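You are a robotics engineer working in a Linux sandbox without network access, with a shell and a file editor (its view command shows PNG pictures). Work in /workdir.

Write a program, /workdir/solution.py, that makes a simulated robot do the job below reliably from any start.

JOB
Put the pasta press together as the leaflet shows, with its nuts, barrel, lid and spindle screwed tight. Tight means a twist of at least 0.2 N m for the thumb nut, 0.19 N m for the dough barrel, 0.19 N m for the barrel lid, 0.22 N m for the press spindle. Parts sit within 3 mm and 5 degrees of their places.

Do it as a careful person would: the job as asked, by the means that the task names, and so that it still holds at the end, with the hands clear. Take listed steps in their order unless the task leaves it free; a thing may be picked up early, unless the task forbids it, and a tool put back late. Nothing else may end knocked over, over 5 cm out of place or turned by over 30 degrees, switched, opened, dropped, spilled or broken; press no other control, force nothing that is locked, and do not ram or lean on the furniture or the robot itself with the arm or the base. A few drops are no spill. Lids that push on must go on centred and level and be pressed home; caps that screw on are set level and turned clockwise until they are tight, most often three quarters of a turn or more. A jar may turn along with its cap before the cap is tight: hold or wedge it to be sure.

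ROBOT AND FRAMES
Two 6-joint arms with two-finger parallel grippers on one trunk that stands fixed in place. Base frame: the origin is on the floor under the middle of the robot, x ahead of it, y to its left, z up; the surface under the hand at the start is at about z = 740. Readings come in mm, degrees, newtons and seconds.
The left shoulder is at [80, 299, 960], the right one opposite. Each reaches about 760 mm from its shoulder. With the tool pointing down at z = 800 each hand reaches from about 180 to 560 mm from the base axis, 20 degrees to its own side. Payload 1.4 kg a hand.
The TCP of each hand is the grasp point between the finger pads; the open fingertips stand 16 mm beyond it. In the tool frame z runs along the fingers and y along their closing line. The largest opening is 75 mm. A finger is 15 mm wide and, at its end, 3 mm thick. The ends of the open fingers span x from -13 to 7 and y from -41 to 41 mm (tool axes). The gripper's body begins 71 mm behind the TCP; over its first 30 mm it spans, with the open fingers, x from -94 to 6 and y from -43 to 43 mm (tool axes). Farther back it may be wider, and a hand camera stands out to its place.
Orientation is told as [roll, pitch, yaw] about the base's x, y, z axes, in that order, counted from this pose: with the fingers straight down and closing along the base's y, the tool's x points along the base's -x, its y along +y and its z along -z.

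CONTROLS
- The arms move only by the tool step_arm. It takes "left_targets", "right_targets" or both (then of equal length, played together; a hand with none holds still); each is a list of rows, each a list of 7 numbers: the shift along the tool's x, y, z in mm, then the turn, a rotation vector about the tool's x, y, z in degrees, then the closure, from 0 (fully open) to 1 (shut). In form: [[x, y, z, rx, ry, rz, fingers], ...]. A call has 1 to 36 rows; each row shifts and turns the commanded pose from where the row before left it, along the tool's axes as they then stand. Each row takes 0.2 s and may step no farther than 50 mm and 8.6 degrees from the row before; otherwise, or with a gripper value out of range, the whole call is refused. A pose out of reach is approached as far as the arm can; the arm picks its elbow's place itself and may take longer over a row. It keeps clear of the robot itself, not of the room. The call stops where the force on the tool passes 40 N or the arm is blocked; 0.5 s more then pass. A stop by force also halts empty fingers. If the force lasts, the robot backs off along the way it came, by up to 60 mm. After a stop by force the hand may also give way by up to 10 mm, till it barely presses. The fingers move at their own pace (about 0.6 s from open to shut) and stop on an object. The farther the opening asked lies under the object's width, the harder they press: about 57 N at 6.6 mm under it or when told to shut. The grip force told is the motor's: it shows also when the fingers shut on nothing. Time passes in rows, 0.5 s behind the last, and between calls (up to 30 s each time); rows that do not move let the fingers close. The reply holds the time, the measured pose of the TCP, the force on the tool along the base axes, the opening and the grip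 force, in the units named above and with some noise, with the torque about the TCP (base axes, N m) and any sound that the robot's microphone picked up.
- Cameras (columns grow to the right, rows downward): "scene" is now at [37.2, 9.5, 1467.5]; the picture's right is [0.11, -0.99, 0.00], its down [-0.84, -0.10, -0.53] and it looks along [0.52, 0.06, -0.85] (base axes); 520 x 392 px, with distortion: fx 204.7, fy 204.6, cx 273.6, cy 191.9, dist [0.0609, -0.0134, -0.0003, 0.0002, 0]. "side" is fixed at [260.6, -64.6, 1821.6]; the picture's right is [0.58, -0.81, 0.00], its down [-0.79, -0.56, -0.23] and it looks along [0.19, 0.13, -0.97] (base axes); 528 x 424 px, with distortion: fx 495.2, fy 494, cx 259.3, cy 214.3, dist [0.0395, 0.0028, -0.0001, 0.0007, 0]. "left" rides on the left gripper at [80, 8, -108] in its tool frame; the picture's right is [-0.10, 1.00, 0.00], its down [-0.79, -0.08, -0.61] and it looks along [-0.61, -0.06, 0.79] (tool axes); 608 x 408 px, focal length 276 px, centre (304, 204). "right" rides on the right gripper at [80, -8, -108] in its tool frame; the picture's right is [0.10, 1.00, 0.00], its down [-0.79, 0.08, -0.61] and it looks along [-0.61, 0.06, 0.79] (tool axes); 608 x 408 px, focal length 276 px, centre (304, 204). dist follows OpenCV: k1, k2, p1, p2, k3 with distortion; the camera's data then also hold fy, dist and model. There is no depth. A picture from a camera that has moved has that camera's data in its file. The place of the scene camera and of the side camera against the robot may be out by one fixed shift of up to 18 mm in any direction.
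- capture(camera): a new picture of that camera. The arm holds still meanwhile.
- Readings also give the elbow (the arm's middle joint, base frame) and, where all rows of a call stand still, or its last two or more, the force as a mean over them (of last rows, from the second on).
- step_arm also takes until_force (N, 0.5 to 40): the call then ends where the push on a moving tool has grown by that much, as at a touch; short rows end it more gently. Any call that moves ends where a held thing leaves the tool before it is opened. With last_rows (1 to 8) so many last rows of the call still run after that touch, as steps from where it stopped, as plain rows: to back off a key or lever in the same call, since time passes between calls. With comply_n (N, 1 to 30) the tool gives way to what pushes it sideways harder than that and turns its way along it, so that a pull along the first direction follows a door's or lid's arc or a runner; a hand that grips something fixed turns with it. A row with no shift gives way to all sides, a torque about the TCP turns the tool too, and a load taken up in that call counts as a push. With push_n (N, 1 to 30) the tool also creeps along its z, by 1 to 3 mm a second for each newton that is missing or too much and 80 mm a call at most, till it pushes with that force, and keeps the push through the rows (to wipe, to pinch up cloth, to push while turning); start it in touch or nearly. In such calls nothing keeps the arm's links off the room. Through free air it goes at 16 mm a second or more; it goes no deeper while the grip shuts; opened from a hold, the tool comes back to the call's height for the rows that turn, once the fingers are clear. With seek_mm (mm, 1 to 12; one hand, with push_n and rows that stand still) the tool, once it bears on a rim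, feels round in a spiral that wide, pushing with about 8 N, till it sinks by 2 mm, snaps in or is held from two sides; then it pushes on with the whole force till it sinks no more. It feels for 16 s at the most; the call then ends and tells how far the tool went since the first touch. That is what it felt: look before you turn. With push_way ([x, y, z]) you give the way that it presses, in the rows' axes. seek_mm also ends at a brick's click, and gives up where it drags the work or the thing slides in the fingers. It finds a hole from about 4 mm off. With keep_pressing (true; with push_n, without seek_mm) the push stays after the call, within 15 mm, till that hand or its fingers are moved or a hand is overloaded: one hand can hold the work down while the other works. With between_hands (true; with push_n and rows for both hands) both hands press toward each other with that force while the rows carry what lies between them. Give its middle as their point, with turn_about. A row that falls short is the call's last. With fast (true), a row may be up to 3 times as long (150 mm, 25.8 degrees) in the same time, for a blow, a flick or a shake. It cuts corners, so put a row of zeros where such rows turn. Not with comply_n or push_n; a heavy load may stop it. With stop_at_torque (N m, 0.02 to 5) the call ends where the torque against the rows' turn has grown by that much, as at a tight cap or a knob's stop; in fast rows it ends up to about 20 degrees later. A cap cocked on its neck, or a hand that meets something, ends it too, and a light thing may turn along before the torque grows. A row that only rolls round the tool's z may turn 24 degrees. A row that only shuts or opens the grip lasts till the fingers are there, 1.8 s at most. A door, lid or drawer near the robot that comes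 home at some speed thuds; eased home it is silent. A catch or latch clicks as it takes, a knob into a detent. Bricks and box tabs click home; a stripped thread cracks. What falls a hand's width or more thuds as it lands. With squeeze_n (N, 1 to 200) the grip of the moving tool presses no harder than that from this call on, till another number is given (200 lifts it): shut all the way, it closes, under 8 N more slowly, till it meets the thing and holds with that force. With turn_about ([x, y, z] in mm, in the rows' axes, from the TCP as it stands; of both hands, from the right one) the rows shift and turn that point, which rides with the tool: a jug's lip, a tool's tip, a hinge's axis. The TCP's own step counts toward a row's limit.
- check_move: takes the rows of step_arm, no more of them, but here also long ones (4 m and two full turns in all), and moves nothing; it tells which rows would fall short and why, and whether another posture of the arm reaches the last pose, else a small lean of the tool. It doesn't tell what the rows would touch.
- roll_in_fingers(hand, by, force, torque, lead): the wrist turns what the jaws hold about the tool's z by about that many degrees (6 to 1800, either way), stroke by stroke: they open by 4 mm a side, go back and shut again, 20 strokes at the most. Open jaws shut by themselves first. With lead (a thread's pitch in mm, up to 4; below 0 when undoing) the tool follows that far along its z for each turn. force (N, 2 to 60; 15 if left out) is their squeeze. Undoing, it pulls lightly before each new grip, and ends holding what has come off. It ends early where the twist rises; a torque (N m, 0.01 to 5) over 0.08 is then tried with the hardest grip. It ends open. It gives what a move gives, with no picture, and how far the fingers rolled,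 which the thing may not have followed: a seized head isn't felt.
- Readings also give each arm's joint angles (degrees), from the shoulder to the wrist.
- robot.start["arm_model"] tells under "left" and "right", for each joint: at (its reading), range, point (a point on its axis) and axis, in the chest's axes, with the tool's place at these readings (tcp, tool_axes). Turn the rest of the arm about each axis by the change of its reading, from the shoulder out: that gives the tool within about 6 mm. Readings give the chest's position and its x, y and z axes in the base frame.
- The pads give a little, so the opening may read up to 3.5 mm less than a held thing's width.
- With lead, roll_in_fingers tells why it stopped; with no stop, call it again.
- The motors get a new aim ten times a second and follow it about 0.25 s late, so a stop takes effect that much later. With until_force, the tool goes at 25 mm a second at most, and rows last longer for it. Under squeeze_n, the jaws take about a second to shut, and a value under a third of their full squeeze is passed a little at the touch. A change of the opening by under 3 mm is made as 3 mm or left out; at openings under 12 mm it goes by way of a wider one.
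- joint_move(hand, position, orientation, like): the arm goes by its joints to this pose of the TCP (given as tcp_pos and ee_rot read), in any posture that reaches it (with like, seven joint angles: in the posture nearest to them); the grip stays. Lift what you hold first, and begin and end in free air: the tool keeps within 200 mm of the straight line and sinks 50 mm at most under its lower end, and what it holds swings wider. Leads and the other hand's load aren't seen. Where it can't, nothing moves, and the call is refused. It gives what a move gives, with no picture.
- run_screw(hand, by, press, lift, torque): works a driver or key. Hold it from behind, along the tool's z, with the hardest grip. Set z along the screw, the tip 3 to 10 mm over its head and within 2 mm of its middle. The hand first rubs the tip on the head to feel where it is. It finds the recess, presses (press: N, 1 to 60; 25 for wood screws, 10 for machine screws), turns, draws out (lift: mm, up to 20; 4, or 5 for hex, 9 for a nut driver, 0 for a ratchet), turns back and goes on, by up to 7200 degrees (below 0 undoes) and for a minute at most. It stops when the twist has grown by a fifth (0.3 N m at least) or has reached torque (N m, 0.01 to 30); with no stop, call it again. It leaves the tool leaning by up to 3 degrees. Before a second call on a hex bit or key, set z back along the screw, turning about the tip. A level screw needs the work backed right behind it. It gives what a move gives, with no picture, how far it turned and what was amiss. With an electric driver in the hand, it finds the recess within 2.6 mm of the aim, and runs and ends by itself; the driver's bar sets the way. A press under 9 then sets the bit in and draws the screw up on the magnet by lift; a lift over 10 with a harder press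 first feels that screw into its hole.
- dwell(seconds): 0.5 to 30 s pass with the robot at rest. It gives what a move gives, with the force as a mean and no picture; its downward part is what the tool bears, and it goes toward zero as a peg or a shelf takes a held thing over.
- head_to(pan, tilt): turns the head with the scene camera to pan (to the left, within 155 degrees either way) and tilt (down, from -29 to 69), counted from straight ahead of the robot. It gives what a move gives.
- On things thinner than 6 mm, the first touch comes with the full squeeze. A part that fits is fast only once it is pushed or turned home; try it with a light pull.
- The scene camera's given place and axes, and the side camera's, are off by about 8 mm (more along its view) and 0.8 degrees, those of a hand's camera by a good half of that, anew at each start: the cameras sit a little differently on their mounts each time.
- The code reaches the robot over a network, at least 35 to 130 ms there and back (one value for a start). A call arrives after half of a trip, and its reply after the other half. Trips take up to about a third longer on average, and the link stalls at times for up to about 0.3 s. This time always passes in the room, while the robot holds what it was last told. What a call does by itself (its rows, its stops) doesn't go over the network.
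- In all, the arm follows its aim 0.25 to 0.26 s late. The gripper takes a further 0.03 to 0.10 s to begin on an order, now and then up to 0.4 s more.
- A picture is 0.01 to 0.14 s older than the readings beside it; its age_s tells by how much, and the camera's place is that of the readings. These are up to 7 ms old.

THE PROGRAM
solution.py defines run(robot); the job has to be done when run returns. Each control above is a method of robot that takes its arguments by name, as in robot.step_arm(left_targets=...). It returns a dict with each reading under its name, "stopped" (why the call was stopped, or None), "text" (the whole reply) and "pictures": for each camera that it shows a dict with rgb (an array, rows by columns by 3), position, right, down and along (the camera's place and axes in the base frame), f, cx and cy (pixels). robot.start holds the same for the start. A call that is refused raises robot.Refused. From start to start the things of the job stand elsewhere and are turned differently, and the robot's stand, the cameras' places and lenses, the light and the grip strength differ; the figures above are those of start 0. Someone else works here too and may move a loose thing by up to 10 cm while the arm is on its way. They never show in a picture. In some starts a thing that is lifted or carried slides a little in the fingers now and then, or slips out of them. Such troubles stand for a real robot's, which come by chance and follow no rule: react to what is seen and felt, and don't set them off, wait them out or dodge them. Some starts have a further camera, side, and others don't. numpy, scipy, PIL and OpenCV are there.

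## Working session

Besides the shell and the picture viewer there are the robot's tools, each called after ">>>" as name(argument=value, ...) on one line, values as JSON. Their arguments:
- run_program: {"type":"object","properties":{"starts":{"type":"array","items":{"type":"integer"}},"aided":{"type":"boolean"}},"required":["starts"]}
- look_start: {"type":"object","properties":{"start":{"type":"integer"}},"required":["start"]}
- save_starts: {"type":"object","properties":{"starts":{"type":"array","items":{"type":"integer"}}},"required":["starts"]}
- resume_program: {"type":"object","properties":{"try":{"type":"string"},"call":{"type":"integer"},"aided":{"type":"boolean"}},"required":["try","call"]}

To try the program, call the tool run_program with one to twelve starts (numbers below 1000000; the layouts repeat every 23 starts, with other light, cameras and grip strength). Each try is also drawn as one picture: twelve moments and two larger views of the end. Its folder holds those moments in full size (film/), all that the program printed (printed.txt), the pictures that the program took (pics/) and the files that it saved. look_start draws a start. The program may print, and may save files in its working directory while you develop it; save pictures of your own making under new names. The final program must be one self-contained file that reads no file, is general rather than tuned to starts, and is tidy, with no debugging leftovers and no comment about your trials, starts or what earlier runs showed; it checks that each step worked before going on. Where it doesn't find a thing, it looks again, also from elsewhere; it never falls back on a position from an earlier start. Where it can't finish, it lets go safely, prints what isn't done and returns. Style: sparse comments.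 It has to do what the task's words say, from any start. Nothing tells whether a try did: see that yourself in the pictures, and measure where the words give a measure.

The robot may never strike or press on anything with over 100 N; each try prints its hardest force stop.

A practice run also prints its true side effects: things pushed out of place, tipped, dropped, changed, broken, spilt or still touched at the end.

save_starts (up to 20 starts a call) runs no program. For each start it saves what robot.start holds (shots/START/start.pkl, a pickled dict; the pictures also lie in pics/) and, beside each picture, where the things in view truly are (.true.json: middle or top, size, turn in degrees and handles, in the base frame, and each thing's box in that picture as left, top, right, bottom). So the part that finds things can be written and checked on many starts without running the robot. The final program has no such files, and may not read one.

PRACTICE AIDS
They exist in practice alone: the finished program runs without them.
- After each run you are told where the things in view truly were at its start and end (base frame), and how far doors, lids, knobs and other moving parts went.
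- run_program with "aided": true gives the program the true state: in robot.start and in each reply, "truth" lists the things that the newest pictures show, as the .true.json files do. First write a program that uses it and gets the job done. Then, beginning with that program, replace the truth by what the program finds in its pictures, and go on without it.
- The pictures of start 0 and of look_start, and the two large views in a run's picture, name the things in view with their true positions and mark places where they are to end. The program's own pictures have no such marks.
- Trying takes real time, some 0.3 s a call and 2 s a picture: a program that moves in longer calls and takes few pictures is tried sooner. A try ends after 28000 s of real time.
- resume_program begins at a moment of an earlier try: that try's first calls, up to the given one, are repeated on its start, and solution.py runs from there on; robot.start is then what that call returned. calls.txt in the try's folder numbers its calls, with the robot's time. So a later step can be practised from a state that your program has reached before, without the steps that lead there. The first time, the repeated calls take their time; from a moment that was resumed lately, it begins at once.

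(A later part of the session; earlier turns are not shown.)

>>> run_program(starts=[120,121,122,123,124,125], aided=true)

```text
start 120: the program ran to its end; ended at 236 s after 120 calls; force stops 0; side effects: none; picture: runs/051_start120/film.png
truly, at the start (base frame, mm): pasta press base middle [520.0, -19.0, 787.0], turned -89.0 degrees; pasta dish middle [522.0, 347.0, 753.0], turned 10.0 degrees; three-armed plate middle [645.0, -216.0, 749.0], turned -86.0 degrees; wooden leg middle [345.0, -135.0, 770.0], turned -58.0 degrees; wooden leg middle [495.0, -211.0, 770.0], turned -118.0 degrees; wooden leg middle [537.0, -143.0, 770.0], turned -24.0 degrees; pasta die middle [408.0, 126.0, 749.0], turned 35.0 degrees; dough piston middle [658.0, 56.0, 761.0], turned 170.0 degrees; dough barrel middle [528.0, 225.0, 778.0], turned -5.0 degrees; barrel lid middle [661.0, 302.0, 751.0], turned 166.0 degrees; press spindle middle [387.0, -368.0, 767.0], turned 114.0 degrees; thumb nut middle [421.0, -464.0, 747.0], turned -34.0 degrees; thumb nut middle [380.0, -206.0, 747.0], turned -32.0 degrees; thumb nut middle [439.0, -169.0, 747.0], turned 22.0 degrees; spindle holder middle [525.0, -365.0, 755.0], turned -90.0 degrees
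truly, at the end (base frame, mm): pasta press base middle [520.0, -19.0, 787.0], turned -89.0 degrees; pasta dish middle [522.0, 347.0, 753.0], turned 10.0 degrees; three-armed plate middle [645.0, -216.0, 749.0], turned -86.0 degrees; wooden leg middle [345.0, -135.0, 770.0], turned -58.0 degrees; wooden leg middle [495.0, -211.0, 770.0], turned -118.0 degrees; wooden leg middle [537.0, -143.0, 770.0], turned -24.0 degrees; pasta die middle [349.0, 145.0, 749.0], turned 39.0 degrees; dough piston middle [658.0, 56.0, 761.0], turned 170.0 degrees; dough barrel middle [531.0, 219.0, 778.0], turned -8.0 degrees; barrel lid middle [661.0, 302.0, 751.0], turned 166.0 degrees; press spindle middle [387.0, -368.0, 767.0], turned 114.0 degrees; thumb nut middle [421.0, -464.0, 747.0], turned -34.0 degrees; thumb nut middle [380.0, -206.0, 747.0], turned -32.0 degrees; thumb nut middle [439.0, -169.0, 747.0], turned 22.0 degrees; spindle holder middle [525.0, -365.0, 755.0], turned -90.0 degrees; fine juice sieve middle [500.0, -685.0, 753.0], turned -90.0 degrees
Setback: test
die 180 before [0] after [0]

start 121: the program ran to its end; ended at 257 s after 130 calls; force stops 0; side effects: none; picture: runs/051_start121/film.png
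truly, at the start (base frame, mm): pasta press base middle [578.0, -135.0, 787.0], turned -4.0 degrees; pasta dish middle [445.0, 87.0, 753.0], turned 116.0 degrees; three-armed plate middle [644.0, -339.0, 749.0], turned -95.0 degrees; wooden leg middle [541.0, -326.0, 770.0], turned 66.0 degrees; wooden leg middle [449.0, -58.0, 770.0], turned -70.0 degrees; wooden leg middle [437.0, -472.0, 770.0], turned -74.0 degrees; pasta die middle [499.0, 226.0, 749.0], turned 27.0 degrees; dough piston middle [669.0, 122.0, 761.0], turned -135.0 degrees; dough barrel middle [604.0, 15.0, 778.0], turned -60.0 degrees; barrel lid middle [663.0, 216.0, 751.0], turned 177.0 degrees; press spindle middle [484.0, -359.0, 767.0], turned 88.0 degrees; thumb nut middle [316.0, -170.0, 747.0], turned 54.0 degrees; thumb nut middle [396.0, -132.0, 747.0], turned -75.0 degrees; thumb nut middle [403.0, -321.0, 747.0], turned -147.0 degrees; spindle holder middle [525.0, -465.0, 755.0], turned -90.0 degrees
truly, at the end (base frame, mm): pasta press base middle [578.0, -135.0, 787.0], turned -4.0 degrees; pasta dish middle [445.0, 87.0, 753.0], turned 116.0 degrees; three-armed plate middle [644.0, -339.0, 749.0], turned -95.0 degrees; wooden leg middle [541.0, -326.0, 770.0], turned 66.0 degrees; wooden leg middle [449.0, -58.0, 770.0], turned -70.0 degrees; wooden leg middle [437.0, -472.0, 770.0], turned -74.0 degrees; pasta die middle [428.0, 294.0, 749.0], turned 46.0 degrees; dough piston middle [669.0, 122.0, 761.0], turned -135.0 degrees; dough barrel middle [604.0, 15.0, 778.0], turned -60.0 degrees; barrel lid middle [663.0, 216.0, 751.0], turned 177.0 degrees; press spindle middle [484.0, -359.0, 767.0], turned 88.0 degrees; thumb nut middle [316.0, -170.0, 747.0], turned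 54.0 degrees; thumb nut middle [396.0, -132.0, 747.0], turned -75.0 degrees; thumb nut middle [403.0, -321.0, 747.0], turned -147.0 degrees; spindle holder middle [525.0, -465.0, 755.0], turned -90.0 degrees; small reamer cone middle [565.0, -645.0, 760.0], turned -90.0 degrees
Setback: test
die 180 before [0] after [0]

start 122: the program ran to its end; ended at 217 s after 114 calls; force stops 0; side effects: none; picture: runs/051_start122/film.png
truly, at the start (base frame, mm): pasta press base middle [520.0, 70.0, 787.0], turned -90.0 degrees; pasta dish middle [353.0, 65.0, 753.0], turned -85.0 degrees; three-armed plate middle [552.0, -142.0, 749.0], turned -87.0 degrees; wooden leg middle [647.0, -34.0, 770.0], turned 94.0 degrees; wooden leg middle [470.0, -342.0, 770.0], turned -16.0 degrees; wooden leg middle [698.0, -205.0, 770.0], turned 152.0 degrees; pasta die middle [350.0, 269.0, 749.0], turned -176.0 degrees; dough piston middle [444.0, 203.0, 761.0], turned 62.0 degrees; dough barrel middle [633.0, 249.0, 778.0], turned 140.0 degrees; barrel lid middle [566.0, 353.0, 751.0], turned -148.0 degrees; press spindle middle [271.0, -105.0, 767.0], turned 128.0 degrees; thumb nut middle [380.0, -108.0, 747.0], turned 176.0 degrees; thumb nut middle [292.0, -280.0, 747.0], turned -134.0 degrees; thumb nut middle [678.0, -276.0, 747.0], turned -42.0 degrees; fine juice sieve middle [500.0, -585.0, 753.0], turned -90.0 degrees; small reamer cone middle [565.0, -445.0, 760.0], turned -90.0 degrees
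truly, at the end (base frame, mm): pasta press base middle [520.0, 70.0, 787.0], turned -90.0 degrees; pasta dish middle [353.0, 65.0, 753.0], turned -85.0 degrees; three-armed plate middle [552.0, -142.0, 749.0], turned -87.0 degrees; wooden leg middle [647.0, -34.0, 770.0], turned 94.0 degrees; wooden leg middle [470.0, -342.0, 770.0], turned -16.0 degrees; wooden leg middle [698.0, -205.0, 770.0], turned 152.0 degrees; pasta die middle [454.0, 396.0, 749.0], turned -122.0 degrees; dough piston middle [444.0, 203.0, 761.0], turned 62.0 degrees; dough barrel middle [633.0, 249.0, 778.0], turned 140.0 degrees; barrel lid middle [566.0, 353.0, 751.0], turned -148.0 degrees; press spindle middle [271.0, -105.0, 767.0], turned 128.0 degrees; thumb nut middle [380.0, -108.0, 747.0], turned 176.0 degrees; thumb nut middle [292.0, -280.0, 747.0], turned -134.0 degrees; thumb nut middle [678.0, -276.0, 747.0], turned -42.0 degrees; fine juice sieve middle [500.0, -585.0, 753.0], turned -90.0 degrees; small reamer cone middle [565.0, -445.0, 760.0], turned -90.0 degrees
Setback: test
die 180 before [0] after [0]

start 123: the program ran to its end; ended at 102 s after 48 calls; force stops 0; side effects: none; picture: runs/051_start123/film.png
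truly, at the start (base frame, mm): pasta press base middle [524.0, 17.0, 787.0], turned -97.0 degrees; pasta dish middle [563.0, 195.0, 753.0], turned -77.0 degrees; three-armed plate middle [669.0, -167.0, 749.0], turned -91.0 degrees; wooden leg middle [532.0, -178.0, 770.0], turned -55.0 degrees; wooden leg middle [353.0, -47.0, 770.0], turned -172.0 degrees; wooden leg middle [305.0, -102.0, 770.0], turned 97.0 degrees; pasta die middle [709.0, 197.0, 749.0], turned 11.0 degrees; dough piston middle [411.0, 196.0, 761.0], turned -15.0 degrees; dough barrel middle [697.0, 91.0, 778.0], turned 22.0 degrees; barrel lid middle [569.0, 321.0, 751.0], turned -44.0 degrees; press spindle middle [793.0, -281.0, 767.0], turned -89.0 degrees; thumb nut middle [534.0, -115.0, 747.0], turned 156.0 degrees; thumb nut middle [492.0, -284.0, 747.0], turned -57.0 degrees; thumb nut middle [387.0, -322.0, 747.0], turned -81.0 degrees; spindle holder middle [575.0, -315.0, 755.0], turned -90.0 degrees
truly, at the end (base frame, mm): pasta press base middle [524.0, 17.0, 787.0], turned -97.0 degrees; pasta dish middle [563.0, 195.0, 753.0], turned -77.0 degrees; three-armed plate middle [669.0, -167.0, 749.0], turned -91.0 degrees; wooden leg middle [532.0, -178.0, 770.0], turned -55.0 degrees; wooden leg middle [353.0, -47.0, 770.0], turned -172.0 degrees; wooden leg middle [305.0, -102.0, 770.0], turned 97.0 degrees; pasta die middle [709.0, 197.0, 749.0], turned 11.0 degrees; dough piston middle [411.0, 196.0, 761.0], turned -15.0 degrees; dough barrel middle [697.0, 91.0, 778.0], turned 22.0 degrees; barrel lid middle [569.0, 321.0, 751.0], turned -44.0 degrees; press spindle middle [793.0, -281.0, 767.0], turned -89.0 degrees; thumb nut middle [534.0, -115.0, 747.0], turned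 156.0 degrees; thumb nut middle [492.0, -284.0, 747.0], turned -57.0 degrees; thumb nut middle [387.0, -322.0, 747.0], turned -81.0 degrees; fine juice sieve middle [550.0, -635.0, 753.0], turned -90.0 degrees
CRASH  (self.x if x is None else x)[thing.slot]
                                       ^^^^^^^^^^
AttributeError: 'NoneType' object has no attribute 'slot'

start 124: the program ran to its end; ended at 801 s after 338 calls; force stops 0; side effects: none; picture: runs/051_start124/film.png
truly, at the start (base frame, mm): pasta press base middle [559.0, 28.0, 787.0], turned -86.0 degrees; pasta dish middle [455.0, 199.0, 753.0], turned 104.0 degrees; three-armed plate middle [652.0, -152.0, 749.0], turned -90.0 degrees; wooden leg middle [489.0, -172.0, 770.0], turned 34.0 degrees; wooden leg middle [628.0, -260.0, 770.0], turned 122.0 degrees; wooden leg middle [340.0, 50.0, 770.0], turned -91.0 degrees; pasta die middle [272.0, 91.0, 749.0], turned -42.0 degrees; dough piston middle [579.0, 219.0, 761.0], turned -116.0 degrees; dough barrel middle [707.0, 366.0, 778.0], turned 105.0 degrees; barrel lid middle [441.0, 332.0, 751.0], turned -53.0 degrees; press spindle middle [462.0, -273.0, 767.0], turned 120.0 degrees; thumb nut middle [444.0, -384.0, 747.0], turned -100.0 degrees; thumb nut middle [411.0, 46.0, 747.0], turned 131.0 degrees; thumb nut middle [490.0, -95.0, 747.0], turned 152.0 degrees; spindle holder middle [525.0, -315.0, 755.0], turned -90.0 degrees; small reamer cone middle [565.0, -495.0, 760.0], turned -90.0 degrees
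truly, at the end (base frame, mm): pasta press base middle [559.0, 28.0, 787.0], turned -86.0 degrees; pasta dish middle [455.0, 199.0, 753.0], turned 104.0 degrees; three-armed plate middle [652.0, -152.0, 749.0], turned -90.0 degrees; wooden leg middle [489.0, -172.0, 770.0], turned 34.0 degrees; wooden leg middle [628.0, -260.0, 770.0], turned 122.0 degrees; wooden leg middle [340.0, 50.0, 770.0], turned -91.0 degrees; pasta die middle [272.0, 91.0, 749.0], turned -42.0 degrees; dough piston middle [579.0, 219.0, 761.0], turned -116.0 degrees; dough barrel middle [707.0, 366.0, 778.0], turned 105.0 degrees; barrel lid middle [441.0, 332.0, 751.0], turned -53.0 degrees; press spindle middle [262.0, -136.0, 767.0], turned -50.0 degrees; thumb nut middle [444.0, -384.0, 747.0], turned -100.0 degrees; thumb nut middle [411.0, 46.0, 747.0], turned 131.0 degrees; thumb nut middle [490.0, -95.0, 747.0], turned 152.0 degrees; fine juice sieve middle [500.0, -635.0, 753.0], turned -90.0 degrees; small reamer cone middle [565.0, -495.0, 760.0], turned -90.0 degrees
Setback: test
Setback: there is no way to stand the spindle up
Setback: there is no way to stand the spindle up
Setback: there is no way to stand the spindle up
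spindle 90 before [180] after [180]
CRASH  + "_targets": rows[i:i + 36]}, **options)
  File "solution.py", line 2257, in _traced_call
    raise RuntimeError("TIME CAP")
RuntimeError: TIME CAP

start 125: the program ran to its end; ended at 297 s after 141 calls; force stops 0; side effects: none; picture: runs/051_start125/film.png
truly, at the start (base frame, mm): pasta press base middle [597.0, 63.0, 787.0], turned 95.0 degrees; pasta dish middle [311.0, 190.0, 753.0], turned -89.0 degrees; three-armed plate middle [647.0, -163.0, 749.0], turned -104.0 degrees; wooden leg middle [447.0, -228.0, 770.0], turned 176.0 degrees; wooden leg middle [715.0, 76.0, 770.0], turned -17.0 degrees; wooden leg middle [463.0, 89.0, 770.0], turned -61.0 degrees; pasta die middle [523.0, 190.0, 749.0], turned -179.0 degrees; dough piston middle [473.0, 268.0, 761.0], turned 129.0 degrees; dough barrel middle [530.0, 409.0, 778.0], turned -107.0 degrees; barrel lid middle [673.0, 294.0, 751.0], turned -128.0 degrees; press spindle middle [721.0, -325.0, 767.0], turned -56.0 degrees; thumb nut middle [546.0, -391.0, 747.0], turned -2.0 degrees; thumb nut middle [468.0, -69.0, 747.0], turned -14.0 degrees; thumb nut middle [524.0, -176.0, 747.0], turned 98.0 degrees; spindle holder middle [575.0, -315.0, 755.0], turned -90.0 degrees; fine juice sieve middle [550.0, -635.0, 753.0], turned -90.0 degrees
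truly, at the end (base frame, mm): pasta press base middle [597.0, 63.0, 787.0], turned 95.0 degrees; pasta dish middle [311.0, 190.0, 753.0], turned -89.0 degrees; three-armed plate middle [647.0, -163.0, 749.0], turned -104.0 degrees; wooden leg middle [447.0, -228.0, 770.0], turned 176.0 degrees; wooden leg middle [715.0, 76.0, 770.0], turned -17.0 degrees; wooden leg middle [463.0, 89.0, 770.0], turned -61.0 degrees; pasta die middle [523.0, 190.0, 749.0], turned -179.0 degrees; dough piston middle [473.0, 268.0, 761.0], turned 129.0 degrees; dough barrel middle [530.0, 409.0, 778.0], turned -107.0 degrees; barrel lid middle [375.0, 328.0, 751.0], turned -178.0 degrees; press spindle middle [721.0, -325.0, 767.0], turned -56.0 degrees; thumb nut middle [546.0, -391.0, 747.0], turned -2.0 degrees; thumb nut middle [468.0, -69.0, 747.0], turned -14.0 degrees; thumb nut middle [524.0, -176.0, 747.0], turned 98.0 degrees; fine juice sieve middle [550.0, -635.0, 753.0], turned -90.0 degrees
Setback: test
lid 90 before [180] after [0]
```

```bash
cd /workdir; ls; ls dev dev/src dev/exp; ls runs | tail -20; wc -l dev/src/*
```

```text
dev
pics
runs
shots
solution.py
start0
dev:
boxpose.py
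build.py
cal.py
cal1.py
cal2.py
capt.py
crop.py
dry.py
e.py
e_big.py
exp
fake.py
fing.py
fing2.py
geo1.py
geo2.py
geo3.py
geo4.py
harness.py
hd.py
hist.py
index.py
k1.py
k2.py
kin0.py
lib.py
lint.py
mont.py
pecks.py
refine.py
reg.py
sends.py
sends2.py
setbacks.py
sheet.py
sl.py
slips.py
solution_034.py
solution_040.py
solution_048.py
src
src_bak1
src_bak2
src_bak3
src_bak4
src_bak5
src_bak6
sub.py
t1.py
t10.py
t11.py
t12.py
t13.py
t14.py
t15.py
t16.py
t17.py
t18.py
t19.py
t2.py
t20.py
t21.py
t22.py
t23.py
t24.py
t25.py
t26.py
t27.py
t28.py
t29.py
t3.py
t30.py
t31.py
t32.py
t33.py
t34.py
t35.py
t36.py
t37.py
t38.py
t39.py
t4.py
t40.py
t41.py
t42.py
t43.py
t44.py
t5.py
t6.py
t7.py
t8.py
t9.py
vis0.py
zoom.py

dev/exp:
cap650.py
e2.py
e3.py
e4.py
e5.py
e6.py
x1.py
x10.py
x2.py
x3.py
x4.py
x40.py
x41.py
x42.py
x5.py
x6.py
x7.py
x8.py
x9.py

dev/src:
a_geometry.py
b_shapes.py
c_vision.py
d_finding.py
e_arm.py
f_plans.py
g_hands.py
h_job.py
049_start233
049_start234
050_start108
050_start109
050_start110
050_start111
050_start112
050_start113
050_start114
050_start115
050_start116
050_start117
050_start118
050_start119
051_start120
051_start121
051_start122
051_start123
051_start124
051_start125
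   175 dev/src/a_geometry.py
   154 dev/src/b_shapes.py
   372 dev/src/c_vision.py
   194 dev/src/d_finding.py
   314 dev/src/e_arm.py
   308 dev/src/f_plans.py
   359 dev/src/g_hands.py
   346 dev/src/h_job.py
  2222 total
```

```bash
cd /workdir/dev; cat exp/x42.py; for s in 120 121 122; do echo == $s; tail -40 ../runs/051_start$s/out.txt; done
```

```text
CASES = [("die", 180), ("die", 180), ("die", 180), ("spindle", 90), ("spindle", 90), ("lid", 90)]


def ALL(kind):
    return [(t["centre"], t["tilt"]) for t in DEV["truth"] if NAME.get(t["name"]) == kind]


def run(robot):
    kind, tip = CASES[int(os.getcwd().split("start")[-1]) % 6]
    job = Job(robot)
    world = job.world
    DEV["cap"] = 800
    for arm in job.arms:
        arm.sync()
        arm.follow([inverse(arm.side, station(arm.side, *PARK))])
    job.persist(job.find_all)
    CHECKPOINT(job, "surveyed")
    TRACE("CASE", kind, tip)
    flat = kind in FALLS

    def cost(arm, thing, T, grip):
        G, balls = tool_on(T, grip), gripper_balls(round(grip.hold.opening))
        if (apply(G, balls[:, :3])[:, 2] - balls[:, 3])[balls[:, 3] > 15].min() < TABLE + 10:
            return np.inf
        return ease(arm, [G, backed(G, 25), backed(G, 55)], grip.hold.opening, obstacles(world, [thing])) ** 2

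    def ways(T, grip):
        return [grip._replace(yaw=grip.yaw + k) for k in ((0,) if 15 < lean(T) < 155 else range(0, 360, 20))]

    flip = LYING_HOLDS.get(kind, HOLDS[kind][0])._replace(pinch=UPENDED_PINCH.get(kind, 0))

    def tip_over(things, hold, tilts, to, rise, then=None):
        moves = []
        for arm, thing, tilt, s in product(job.arms, things, tilts, (1, -1)):
            T, grip = world.pose(thing), Grip(90 - 90 * s, s * tilt, hold)
            takes = ways(T, grip) if kind != "spindle" else [grip._replace(yaw=heading(T[:, 0]) + k) for k in (0, 180, 15, -15, 165, 195)]
            first, take = min((cost(arm, thing, T, g), g) for g in takes)
            for spot, yaw in product(well_apart(spare_spots(world, job.free, thing, T[:2, 3], [arm.side]), 3), range(0, 360, 20)) if first < 30 else ():
                target = raised(resting(thing.shape, spot, yaw, to), rise)
                put = grip if to < 155 else grip._replace(yaw=yaw)
                c = first + cost(arm, thing, target, put)
                if c < 30 and then:
                    c += min(cost(a, thing, resting(thing.shape, spot, yaw, 90), Grip(90 - 90 * k, k * t, flip)) for a in job.arms for k in (1, -1) for t in (125, 132))
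                moves.append(Move(c, arm, thing, take, put, target))
        move = cheapest(moves)
        TRACE("TIP", move.cost, move.take, move.arm and move.target[:3, 3])
        if move.cost == np.inf:
            raise Setback("cannot tip")
        job.take(move)
        job.set_down(move)
        if not job.examine(move.thing, resting(move.thing.shape, apply(world.pose(move.thing), UP * move.thing.shape.height / 2)[:2])):
            Hands.refind(job, move.thing)
        TRACE("LIES", lean(world.pose(move.thing)), ALL(kind))
        return move.thing

    thing = None
    for attempt in range(3):
        try:
            if attempt:
                job.free_hand()
                Hands.refind(job, job.busy)
            if thing is None or not toppled(world.pose(thing)):
                thing = tip_over(world.all(kind), HOLDS[kind][0], (35, 42, 48, 55), 88 if flat else 90, 25 if kind == "spindle" else 5, tip == 180)
            if tip == 180 and 45 < lean(world.pose(thing)) < 155:
                tip_over([thing], flip, (120, 125, 132, 138), 180, 6)
            break
        except Setback as s:
            TRACE("SETBACK", s)
    before = ALL(kind)
    CHECKPOINT(job, "toppled")
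    world.x[thing.slot][:2] += [25, -30]
    job.busy, first = thing, [True]

    def step():
        if first:
            first.pop()
            raise Setback("test")
    try:
        job.persist(step)
    finally:
        TRACE("RESULT", kind, tip, world.pose(thing)[:3, 3], lean(world.pose(thing)), ALL(kind))
        print(kind, tip, "before", [t for _, t in before], "after", [t for _, t in ALL(kind)])
== 120
156s #77 settle [ 1.97  1.33 -2.06  0.33 -0.43  0.19]
158s #78 settle [-9.37 -4.6  -5.39 -0.07  1.37 -0.88]
159s #79 settle [-10.22  -3.54  -7.61   0.71   1.71  -0.91]
161s #80 settle [-10.3   -3.73  -5.51   0.46   2.15  -0.79]
163s #81 settle [-11.03  -3.33  -4.91   0.57   2.71  -0.75]
165s #83 look base:0.94 die:0.83
165s #83 settle [-11.48  -2.12  -3.6    0.32   2.69  -1.14]
167s #84 settle [-11.05  -0.52  -3.53   0.42   2.99  -0.96]
169s #85 settle [-9.71  0.69 -2.79  0.09  2.91 -1.02]
171s #86 settle [-2.33 -0.93 -5.58 -0.17  0.63 -1.01]
172s #87 settle [-4.09 -1.02 -3.51 -0.07  1.42 -1.17]
174s #88 settle [-2.91  0.29 -3.91 -0.03  1.08 -1.18]
175s #89 settle [-3.4  -0.55 -2.39 -0.24  1.12 -1.44]
177s #90 take die pinch at [-2.37  2.74 10.24] lean [ 0.17 -1.06  1.39]
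179s #91 gap 42.0 59.0
180s #93 look base:0.95 die*:0.87
180s #93 held 0.87 [-1.95 -0.16 10.73] [-0.5  -2.09  0.97] 42.0 truth (361,130 z26-86 yaw149 tilt90)
186s #95 look base:0.88 dish:0.95 leg:0.96 leg:0.92 plate:0.80 nut:0.86 die*:0.91 barrel:0.72 piston:0.89 lid:0.94 holder:0.96
186s #95 held 0.91 [-1.83 -0.1  10.17] [-0.34 -1.61  0.84] 42.0 truth (410,145 z30-49 yaw39 tilt1)
187s #96 settle [ 0.16 -2.68 -1.38  0.01 -0.15 -0.46]
188s #97 set down [407.11 147.37 765.08] 179.17
196s #102 look base:1.00 dish:1.00 leg:1.00 die:1.00 barrel:0.13 lid:1.00
199s #104 look base:0.94 nut:0.75 die:0.99 barrel:0.53
204s #106 look base:0.89 dish:1.00 leg:1.00 plate:0.82 die:1.00 barrel:0.53
204s #106 best pose [(0, 222), (90, -37), (180, 200)]
204s #106 examined die [0.98 0.99 1.   0.99 0.99 1.  ] [406.97 147.57 748.73] 0.01 
204s #106 LIES 0.01 [([405.0, 148.0, 749.0], 0)]
204s #106 CHECKPOINT toppled
204s #106 SETBACK test
216s #110 look base:0.93 leg:0.94 leg:0.93 plate:0.95 nut:0.95 nut:0.95 nut:0.90 die:0.05 barrel:0.29 piston:1.00 lid:1.00 spindle:0.90
220s #112 look base:0.94 dish:0.98 leg:0.98 nut:0.91 piston:0.87 lid:0.96 spindle:0.99
224s #114 look base:0.95 dish:0.97 barrel:0.56 lid:0.98
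224s #114 spots [(0.57, array([406., 148., 740.]))] [(0.4, array([400., 154.])), (0.18, array([722., 180.])), (0.13, array([148., -96.])), (0.13, array([ 148., -154.]))]
228s #116 look base:1.00 dish:0.99 leg:1.00 die:0.04 lid:1.00
231s #118 look base:0.93 nut:0.84 die:0.00 barrel:0.61
236s #120 look base:0.87 dish:1.00 leg:1.00 plate:0.81 die:0.04 barrel:0.63
236s #120 best pose [(0, 204), (90, -25), (180, 189)]
236s #120 examined die [0.98 0.33 0.47 0.98 0.32 0.95] [354.48 144.37 748.68] 0.0 
236s #120 RESULT die 180 [354.48 144.38 739.93] 0.0 [([349.0, 145.0, 749.0], 0)]
236s #120 END cpu 67
== 121
174s #87 look die:0.21 lid:1.00
174s #87 best pose [(0, -66), (90, 88), (180, -55)]
174s #87 examined die [0.76 0.82 0.68 0.74 0.82 0.69] [401.07 287.05 762.03] 89.6 
174s #87 TIP 1.4 Grip(yaw=180, tilt=-132, hold=Hold(pinch=0, width=43, opening=64, wall=0, short=0)) [440.  295.  763.5]
184s #89 look die:0.80
186s #91 look die:0.81
186s #91 settle [ 0.53  0.53 -1.24 -0.09 -0.12 -0.04]
188s #92 settle [-0.01  0.72 -1.81  0.07  0.19  0.11]
188s #93 look die:0.68
188s #93 settle [-0.06  1.31 -2.09  0.09  0.19  0.17]
189s #94 settle [ 1.36 -2.94  1.14 -0.44 -0.39  0.33]
190s #95 settle [ 1.47 -1.09  0.35  0.09 -0.28  0.23]
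191s #96 settle [ 0.53  0.02 -0.06  0.17 -0.13  0.28]
191s #96 take die pinch at [-1.09  0.53  7.  ] lean [-0.17  0.13 -0.28]
193s #97 gap 42.5 57.8
194s #99 look die*:0.82
194s #99 held 0.82 [-0.31 -0.09  7.85] [-0.18  5.22  0.24] 42.5 truth (393,286 z24-86 yaw11 tilt90)
200s #101 look base:0.72 dish:0.95 die*:0.82 barrel:0.86 piston:0.77 lid:0.85
200s #101 held 0.82 [-0.69 -0.21  7.58] [0.08 6.05 0.26] 42.5 truth (431,294 z30-54 yaw44 tilt5)
202s #102 settle [ 2.44  0.53  2.36 -0.02 -0.95  0.29]
203s #103 set down [435.37 294.77 762.47] 178.41
211s #108 look dish:0.98 die:0.93
214s #110 look dish:1.00 die:0.94 piston:0.93 lid:0.96
217s #112 look die:0.97 lid:0.95
217s #112 best pose [(0, 215), (90, -32), (180, 202)]
217s #112 examined die [0.93 0.95 0.98 0.93 0.94 0.98] [435.1  294.73 748.84] 0.0 
217s #112 LIES 0.0 [([428.0, 294.0, 749.0], 0)]
217s #112 CHECKPOINT toppled
217s #112 SETBACK test
234s #118 look base:0.92 dish:0.99 leg:0.94 leg:0.94 plate:0.97 nut:0.96 die:0.04 barrel:0.97 spindle:0.94
242s #122 look base:0.96 dish:0.88 leg:0.99 nut:0.88 lid:0.97
246s #124 look dish:0.89 lid:0.94
246s #124 spots [(0.51, array([434., 295., 740.]))] [(0.4, array([424., 302.])), (0.12, array([384., 108.])), (0.11, array([414., 150.])), (0.1, array([ 154., -214.]))]
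250s #126 look dish:0.99 die:0.92
254s #128 look dish:1.00 die:0.92 piston:0.91 lid:0.97
256s #130 look die:0.95 lid:0.96
256s #130 best pose [(0, 210), (90, -35), (180, 202)]
256s #130 examined die [0.96 0.95 0.95 0.96 0.95 0.94] [434.71 294.95 748.81] 0.0 
256s #130 RESULT die 180 [434.71 294.95 740.06] 0.0 [([428.0, 294.0, 749.0], 0)]
256s #130 END cpu 69
== 122
143s #74 examined die [0.93 0.67 0.76 0.94 0.72 0.85] [358.27 368.04 761.12] 88.11 
143s #74 LIES 88.11 [([361.0, 365.0, 762.0], 90)]
143s #74 TIP 0.46 Grip(yaw=180, tilt=-132, hold=Hold(pinch=0, width=43, opening=64, wall=0, short=0)) [455.  400.  763.5]
151s #76 look die:0.85 barrel:0.88 lid:1.00
152s #78 look die:0.86 lid:0.98
152s #78 settle [ 1.31 -2.38  0.12 -0.61 -0.09 -0.05]
154s #79 settle [ 0.74 -1.69 -0.97 -0.46 -0.09 -0.35]
154s #80 look die:0.88 lid:0.92
154s #80 settle [ 0.72 -1.34 -0.48 -0.52 -0.04 -0.26]
156s #81 settle [ 0.69  4.36  1.97  0.18 -0.31 -0.41]
157s #82 settle [-1.42  0.63 -0.32 -0.24 -0.05 -0.54]
158s #83 settle [-0.88  0.89 -0.34 -0.24 -0.12 -0.37]
159s #84 settle [-0.66  0.82 -0.24 -0.25 -0.04 -0.25]
159s #84 take die pinch at [-1.83  0.51  6.55] lean [0.25 0.04 0.25]
160s #85 gap 42.3 55.2
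162s #87 look die*:0.95 barrel:0.98 lid:0.98
162s #87 held 0.95 [-0.54 -0.02  6.58] [-0.76 -0.6  -0.78] 42.3 truth (360,364 z24-86 yaw10 tilt90)
168s #89 look die*:0.94 barrel:0.96 lid:0.97
168s #89 held 0.94 [-0.31  0.    6.3 ] [-1.1  -1.08 -1.04] 42.3 truth (457,398 z29-47 yaw-122 tilt0)
169s #90 settle [-0.93 -1.17 -1.52  0.26 -0.03 -0.15]
171s #91 set down [452.65 401.07 762.51] 178.9
178s #96 look base:0.94 die:0.96 piston:0.92 lid:0.99
182s #98 look base:0.75 dish:0.98 plate:0.94 die:0.99 barrel:0.98 piston:0.84 lid:0.99
186s #100 look die:0.98 barrel:0.95 piston:0.92 lid:0.98
186s #100 best pose [(0, 199), (90, -34), (180, 178)]
186s #100 examined die [0.94 0.99 0.98 0.95 0.99 0.98] [452.45 400.93 748.72] 0.0 
186s #100 LIES 0.0 [([454.0, 396.0, 749.0], 0)]
186s #100 CHECKPOINT toppled
186s #100 SETBACK test
198s #104 look base:0.97 dish:0.99 leg:1.00 leg:0.98 nut:0.96 die:0.01 barrel:0.94 piston:0.92 lid:0.98 spindle:0.92
201s #106 look base:0.93 dish:0.98 leg:0.99 plate:0.98 barrel:0.85 piston:0.92 lid:0.97
204s #108 look base:1.00 dish:0.99 nut:0.94 nut:0.79 barrel:0.94 lid:1.00 spindle:0.96
204s #108 spots [(0.71, array([452., 401., 740.])), (0.69, array([453., 401., 740.]))] [(0.41, array([442., 404.])), (0.19, array([682., 496.])), (0.16, array([718., -46.])), (0.14, array([314., 126.]))]
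209s #110 look base:0.94 die:0.96 piston:0.96 lid:0.98
212s #112 look base:0.84 dish:0.98 plate:0.98 die:0.98 barrel:1.00 piston:0.91 lid:0.99
217s #114 look die:0.98 barrel:0.95 lid:0.98
217s #114 best pose [(0, 198), (90, -44), (180, 180)]
217s #114 examined die [0.95 0.98 0.98 0.95 0.97 0.97] [452.28 400.84 748.72] 0.0 
217s #114 RESULT die 180 [452.28 400.84 739.97] 0.0 [([454.0, 396.0, 749.0], 0)]
217s #114 END cpu 60
```

```bash
cd /workdir/dev; for s in 120 121 122; do echo == $s; grep -v settle ../runs/051_start$s/out.txt | grep -A22 CASE | cut -c1-220; done; cat src/b_shapes.py
```

```text
== 120
72s #47 CASE die 180
72s #47 TIP 0.57 Grip(yaw=340, tilt=48, hold=Hold(pinch=19.5, width=43, opening=64, wall=0, short=0)) [360.63 122.43 766.49]
111s #51 look base:0.84 dish:0.96 leg:0.96 leg:0.93 leg:1.00 plate:0.81 nut:0.86 nut:0.81 die:0.96 barrel:0.91 piston:0.85 lid:0.95 holder:0.81
113s #53 look base:0.79 dish:0.94 leg:0.98 leg:0.96 plate:0.85 nut:0.83 nut:0.83 die:0.95 barrel:1.00 piston:0.83 lid:0.95 holder:0.97
116s #56 look base:0.68 leg:0.98 leg:0.88 plate:0.82 nut:0.93 die:0.93 barrel:0.97 piston:0.84 lid:0.94 holder:0.88
116s #56 take die pinch at [-1.18 -0.34  7.09] lean [ 0.41 -0.13 -0.16]
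118s #57 gap 42.0 58.9
119s #59 look base:0.81 dish:0.97 leg:0.94 leg:0.94 plate:0.87 nut:0.88 die*:0.96 barrel:0.99 piston:0.90 lid:0.89 holder:0.90
119s #59 held 0.96 [13.55 -0.18 19.73] [-0.05 -0.15 -0.02] 42.0 truth (409,126 z35-53 yaw35 tilt0)
125s #61 look base:0.95 die*:0.92
125s #61 held 0.92 [13.6  -0.15 19.54] [ 0.06  0.09 -0.02] 42.0 truth (364,130 z18-79 yaw148 tilt88)
128s #63 set down [357.53 122.14 765.78] 87.87
136s #68 look base:1.00 dish:0.99 die:0.19 barrel:0.97 lid:1.00
139s #70 look base:0.90 leg:0.94 plate:0.77 nut:1.00 nut:0.79 die:0.26 barrel:0.95 piston:0.88
145s #72 look base:0.97 die:0.37
145s #72 best pose [(0, -59), (90, 86), (180, -43)]
145s #72 examined die [0.82 0.64 0.66 0.96 0.67 0.66] [361.58 131.4  761.94] 88.19 
145s #72 LIES 88.19 [([362.0, 131.0, 762.0], 90)]
145s #72 TIP 3.59 Grip(yaw=180, tilt=-132, hold=Hold(pinch=0, width=43, opening=64, wall=0, short=0)) [410.  145.  763.5]
154s #74 look base:0.92 die:0.81
155s #76 look base:0.94 die:0.82
165s #83 look base:0.94 die:0.83
177s #90 take die pinch at [-2.37  2.74 10.24] lean [ 0.17 -1.06  1.39]
== 121
72s #47 CASE die 180
72s #47 TIP 4.08 Grip(yaw=0, tilt=48, hold=Hold(pinch=19.5, width=43, opening=64, wall=0, short=0)) [408.48 303.61 766.49]
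109s #51 look base:0.71 dish:0.98 die:0.93 barrel:0.86 piston:0.96 lid:0.91
111s #53 look base:0.60 dish:0.97 die:0.91 barrel:0.87 piston:0.74 lid:0.92
117s #59 look dish:0.89 die:0.79 barrel:1.00 piston:0.88 lid:0.89
117s #59 take die pinch at [-2.6   0.27  7.09] lean [0.03 0.21 0.22]
119s #60 gap 42.5 57.4
120s #62 look base:0.47 dish:1.00 die*:0.86 barrel:0.93 piston:0.79
120s #62 held 0.86 [11.69 -0.15 20.14] [ 0.46 -0.57 -0.01] 42.5 truth (500,226 z34-52 yaw27 tilt0)
126s #64 look die*:0.75
126s #64 held 0.83 [11.33 -0.13 26.18] [0.34 6.76 0.91] 42.5 truth (399,297 z17-76 yaw7 tilt88)
128s #66 set down [404.75 302.8  767.01] 88.21
136s #71 look dish:0.97 die:0.23
140s #73 look dish:0.99 die:0.25 piston:0.91 lid:1.00
143s #75 look die:0.40
143s #75 best pose [(0, -68), (90, 91), (180, -56)]
143s #75 examined die [0.76 0.69 0.7  0.75 0.7  0.7 ] [401.26 286.45 761.79] 89.56 
143s #75 LIES 89.56 [([394.0, 287.0, 762.0], 90)]
143s #75 TIP inf Grip(yaw=0, tilt=120, hold=Hold(pinch=0, width=43, opening=64, wall=0, short=0)) [440.  295.  763.5]
143s #75 SETBACK cannot tip
157s #79 look dish:0.93
162s #81 look base:0.93 dish:0.96 leg:1.00 barrel:0.78 piston:0.83
162s #81 spots [] [(0.4, array([412., 290.])), (0.24, array([728.,  48.])), (0.17, array([496., 360.])), (0.16, array([574., 358.]))]
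== 122
72s #47 CASE die 180
72s #47 TIP 1.17 Grip(yaw=320, tilt=42, hold=Hold(pinch=19.5, width=43, opening=64, wall=0, short=0)) [366.52 361.39 766.49]
110s #51 look base:0.87 dish:0.96 leg:0.87 plate:0.91 nut:0.74 die:0.98 barrel:0.95 piston:0.88 lid:0.98 spindle:0.89
112s #53 look base:0.87 dish:0.98 leg:0.91 nut:0.78 nut:0.86 die:0.98 barrel:0.95 piston:0.91 lid:0.98 spindle:0.94
116s #57 look base:0.82 dish:0.95 leg:0.92 nut:0.89 die:0.95 barrel:0.99 piston:0.75 lid:0.91 spindle:0.90
117s #58 take die pinch at [-0.46 -0.96  7.82] lean [ 0.07 -0.19  0.24]
118s #59 gap 42.3 54.6
120s #61 look base:0.80 dish:0.97 leg:0.89 plate:0.83 nut:0.86 nut:1.00 die*:0.99 barrel:0.88 piston:0.99 lid:1.00 spindle:0.96 holder:0.92
120s #61 held 0.99 [12.8  -0.16 22.15] [ 0.21 -0.19 -0.06] 42.3 truth (351,269 z35-53 yaw-176 tilt0)
126s #63 look die*:0.97 barrel:0.76 lid:1.00
126s #63 held 0.97 [12.83 -0.15 22.1 ] [0.12 0.18 0.02] 42.3 truth (371,370 z17-80 yaw6 tilt87)
129s #65 set down [361.44 358.62 765.  ] 88.19
137s #70 look base:0.98 die:0.20 piston:0.92
140s #72 look die:0.29 barrel:0.99 piston:0.96
143s #74 look die:0.34 lid:0.98
143s #74 best pose [(0, -52), (90, 109), (180, -42)]
143s #74 examined die [0.93 0.67 0.76 0.94 0.72 0.85] [358.27 368.04 761.12] 88.11 
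143s #74 LIES 88.11 [([361.0, 365.0, 762.0], 90)]
143s #74 TIP 0.46 Grip(yaw=180, tilt=-132, hold=Hold(pinch=0, width=43, opening=64, wall=0, short=0)) [455.  400.  763.5]
151s #76 look die:0.85 barrel:0.88 lid:1.00
152s #78 look die:0.86 lid:0.98
154s #80 look die:0.88 lid:0.92
159s #84 take die pinch at [-1.83  0.51  6.55] lean [0.25 0.04 0.25]


# ---------------------------------------------------------------- the parts

class Shape:
    """Edges and bulk of a part in its own frame, whose origin is the middle of its foot."""

    def __init__(self, edges, tubes=(), patches=(), period=0):
        self.edges = edges
        self.tubes = tubes      # x, y, inner radius, outer radius, foot, top
        self.patches = patches  # colour, inner radius, outer radius, z
        self.period = period    # the turn after which it looks the same; 0 if round
        self.radius = max((np.hypot(t[0], t[1]) + t[3] for t in tubes), default=0)
        self.core = self.radius if self.radius > 80 else min(self.radius, 33)
        self.height = max((t[5] for t in tubes), default=0)


# Edges. One that often does not show is faint: its absence counts for little.
Ring = namedtuple("Ring", "radius z sure x y axes half", defaults=[1, 0, 0, np.eye(3), 181])
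Bar = namedtuple("Bar", "a b radius sure", defaults=[0, 1])
FAINT = .25


def post(radius, foot, top, sure=1, x=0, y=0):
    return Bar((x, y, foot), (x, y, top), radius, sure)


RODS = circle(66, 3, 90)
HOLES = circle(12.5, 6)
DISC = Shape([Ring(81.6, 11.2), Ring(81.7, 1)], [(0, 0, 0, 81.6, 0, 11.2)], [("red", 40, 78, 12)])
SHAPES = {
    "base": Shape(DISC.edges + [e for x, y in RODS for e in (Ring(3.5, 95, 1, x, y), post(4, 14, 93, 1, x, y))],
                  DISC.tubes + [(x, y, 0, 3.7, 0, 95) for x, y in RODS], DISC.patches, 120),
    "dish": Shape([Ring(49.8, 26), Ring(46.3, 26, FAINT), Ring(45.9, 5.4)],
                  [(0, 0, 46.2, 49.8, 21, 26), (0, 0, 0, 31, 0, 9), (0, 0, 43, 46.2, 6, 21), (0, 0, 0, 45, 6, 9)],
                  [("white", 0, 44, 26)]),
    "leg": Shape([Ring(10.9, 60), Ring(4.5, 60), Ring(10.9, 0), Ring(4.5, 0), post(10.9, 0, 60)],
                 [(0, 0, 0, 10.9, 0, 60)], [("wood", 6, 10, 60), ("dark", 0, 3, 60)]),
    "plate": Shape([Ring(22.7, 17.3), Ring(24.8, 17.3)]
                   + [e for (x, y), R in zip(RODS, (rz(90), rz(210), rz(330))) for e in (
                       Ring(4.75, 7.8, 1, x, y), Ring(12.9, 7.8, 1, x, y, R, 125), Ring(34, 7.7, 1, 0, 0, R @ rz(180), 41),
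                       Bar(R @ [36, 10, 7.8], R @ [57, 10, 7.8]), Bar(R @ [36, -10, 7.8], R @ [57, -10, 7.8]))],
                   [(0, 0, 22.7, 24.8, 0, 17.3), (0, 0, 19, 34, 0, 7.7)]
                   + [(k * x, k * y, 0, r, 0, 7.8) for x, y in RODS for k, r in ((1, 12.9), (.66, 10))],
                   [("steel", 24, 32, 10)], 120),
    "nut": Shape([Ring(13.3, 14), Ring(4.2, 13.8), Ring(13.5, 4.1), Ring(8.9, 0), Ring(4.2, 0), post(13.7, 4, 14, FAINT)],
                 [(0, 0, 0, 13.3, 4, 14), (0, 0, 0, 8.7, 0, 4)], [("brass", 6, 12, 14), ("dark", 0, 2.5, 14)]),
    "die": Shape([Ring(21, 17.5), Ring(21.5, 0), post(21.7, 0, 17, FAINT)]
                 + [Ring(4, z, 1, x, y) for z, holes in ((17.5, HOLES), (0, HOLES[1:])) for x, y in holes],
                 [(0, 0, 0, 21.5, 0, 17.5)], [("brass", 17, 20, 18), ("brass", 0, 7, 18), ("spotted", 11, 14, 18)], 60),
    "barrel": Shape([Ring(22.7, 77), Ring(24.8, 77), Ring(28.7, 67.4, FAINT), Ring(28.6, 0, FAINT), Ring(26, 0, FAINT),
                     post(29, 0, 68, FAINT), post(25.3, 68, 77, FAINT)],
                    [(0, 0, 22.7, 25, 8, 77), (0, 0, 25, 28.7, 0, 67.4)],
                    [("steel", 23, 26, 77), ("dark", 0, 19, 77)]),
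    "piston": Shape([Ring(21.8, 19.3), Ring(22, 0), Ring(6, 40.3, FAINT), post(7, 20, 40), post(22, 0, 19)],
                    [(0, 0, 0, 21.8, 0, 19.3), (0, 0, 0, 6.5, 0, 40.3)], [("white", 0, 19, 20)]),
    "lid": Shape([Ring(29, 16), Ring(28.9, 0), Ring(5.5, 21), Ring(12, 21.2, FAINT), Ring(11.9, 16.4, FAINT),
                  Ring(25.5, 0, FAINT), post(29, 0, 16)],
                 [(0, 0, 0, 29, 0, 16), (0, 0, 0, 12, 0, 21)], [("red", 8, 26, 16)]),
    "spindle": Shape([Ring(11.7, 55), Ring(13.4, 35.2, FAINT), Ring(9, 27.3, FAINT), Ring(4.2, .8, FAINT),
                      post(13.4, 36, 54, FAINT), post(8.9, 28, 36, FAINT), post(4.6, 1, 28)]
                     + [Bar((13 * s, 0, 45), (32 * s, 0, 45), 6) for s in (1, -1)]
                     + [Ring(5.9, 45, FAINT, 31.7 * s, 0, ry(90)) for s in (1, -1)],
                     [(0, 0, 0, 4.3, 0, 28), (0, 0, 0, 9, 27.3, 36), (0, 0, 0, 13.2, 35.2, 53), (0, 0, 0, 11.7, 53, 55)]
                     + [(x, 0, 0, 5.5, 40, 50) for x in (-26.5, -17, 17, 26.5)], [("steel", 0, 10, 55)], 180),
    "holder": Shape([Ring(5.7, 30), Ring(27.6, 28.5), Ring(27.6, 0)], [(0, 0, 0, 27.6, 0, 28.5)],
                    [("wood", 9, 25, 30), ("dark", 0, 3.5, 30)]),
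}

# How far from upright each part can come to rest after a fall.
TIPS = dict(leg=(90,), nut=(90, 180), die=(90, 180), barrel=(90, 180), piston=(90, 126, 180), lid=(90, 180),
            spindle=(90,))


def resting(shape, xy, yaw=0, tip=0, floor=TABLE):
    """The frame of a part that rests with its middle over xy, its top tipped toward the heading yaw."""
    R = rz(yaw) @ ry(tip) @ rz(90 * (tip > 0))
    lowest = min(z * R[2, 2] - outer * norm(R[:2, 2]) for *_, outer, foot, top in shape.tubes for z in (foot, top))
    return frame(R, [*(xy - R[:2, 2] * shape.height / 2), floor - lowest])


def moved(edge, T):
    if isinstance(edge, Bar):
        return edge._replace(a=apply(T, edge.a), b=apply(T, edge.b))
    x, y, z = apply(T, [edge.x, edge.y, edge.z])
    return edge._replace(x=x, y=y, z=z, axes=T[:3, :3] @ edge.axes)


def tubes_at(shape, T):
    """The bulk of a shape at T, as upright tubes."""
    if toppled(T):
        middle = apply(T, UP * shape.height / 2)
        return [(*middle[:2], 0, np.hypot(shape.radius, shape.height / 2), TABLE, 2 * middle[2] - TABLE + 5)]
    return [(*apply(T, [x, y, 0])[:2], inner, outer, T[2, 3] + foot, T[2, 3] + top)
            for x, y, inner, outer, foot, top in shape.tubes]


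# A finger's corners in the tool frame; y counts outward from its pad.
FINGER = np.array([[8.2, 0, 11.4], [7.3, 2.4, 13.3], [5, 1.7, 16.5], [-2.1, 0, 16.5], [-4, 2, 16.5], [-17.9, 0, -2],
                   [-47.8, 0, -48], [8.5, 0, -64], [8.9, 6.4, -16], [9.1, 21.8, -53], [8, 23.5, -64]])


def finger_edges(gap):
    ends = [(FINGER[1], FINGER[8]), (FINGER[8], FINGER[9]), (FINGER[0], FINGER[1])]
    if gap > 60:
        ends += [(FINGER[3], FINGER[5]), (FINGER[5], FINGER[6])]
    return Shape([Bar(*(np.array(pair) + [0, gap / 2, 0]) * [1, s, 1]) for pair in ends for s in (1, -1)])


def hidden(points, eye, tubes, skin=.35):
    """Which points the tubes hide from the eye."""
    out = np.zeros(len(points), bool)
    d = eye - points
    dz = np.where(abs(d[:, 2]) < 1e-6, 1e-6, d[:, 2])
    a = (d[:, :2] ** 2).sum(1) + 1e-9
    for x, y, inner, outer, foot, top in tubes:
        p = points[:, :2] - [x, y]
        t0, t1 = (foot + skin - points[:, 2]) / dz, (top - skin - points[:, 2]) / dz
        b, c = (p * d[:, :2]).sum(1), (p ** 2).sum(1)
        root = np.sqrt(np.maximum(b * b - a * (c - (outer - skin) ** 2), 0))
        enter = np.maximum(np.maximum(np.minimum(t0, t1), (-b - root) / a), 0)
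        leave = np.minimum(np.minimum(np.maximum(t0, t1), (root - b) / a), 1)
        hit = enter < leave
        if inner:
            far = np.maximum(c + 2 * b * enter + a * enter ** 2, c + 2 * b * leave + a * leave ** 2)
            hit &= far > (inner + skin) ** 2
        out |= hit
    return out


def trace(edge, eye, step):
    """Points about a step apart on an edge as seen from the eye, and its directions there."""
    if isinstance(edge, Ring):
        spokes = circle(1, int(np.clip(6.3 * edge.radius / step, 10, 90)))
        spokes = spokes[abs(heading(spokes.T)) < edge.half]
        return edge.radius * spokes @ edge.axes.T[:2] + [edge.x, edge.y, edge.z], spokes[:, ::-1] * [-1, 1] @ edge.axes.T[:2]
    a, way = np.array(edge.a, float), np.subtract(edge.b, edge.a)
    axis = way / norm(way)
    off = eye - a - axis * ((eye - a) @ axis)
    if norm(off) < 1.5 * edge.radius + 1:
        return np.zeros((2, 0, 3))
    count = np.clip(norm(way) * norm(off) / norm(eye - a) / step, 2, 20)
    along, c = a + np.linspace(0, 1, int(count) + 2)[1:-1, None] * way, edge.radius / norm(off)
    points = np.vstack([along + c * (c * off + s * np.sqrt(1 - c * c) * cross(axis, off)) for s in (1, -1)[:1 + (c > 0)]])
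    return points, np.tile(axis, (len(points), 1))


def outline(shape, eye, step):
    """The points of a shape's edges that the eye sees, their directions, and how sure they are to show."""
    points, ways = zip(*(trace(edge, eye, step) for edge in shape.edges))
    sure = np.repeat([edge.sure for edge in shape.edges], [len(p) for p in points])
    points, ways = np.concatenate(points), np.concatenate(ways)
    shown = ~hidden(points, eye, shape.tubes)
    return points[shown], ways[shown], sure[shown]
```

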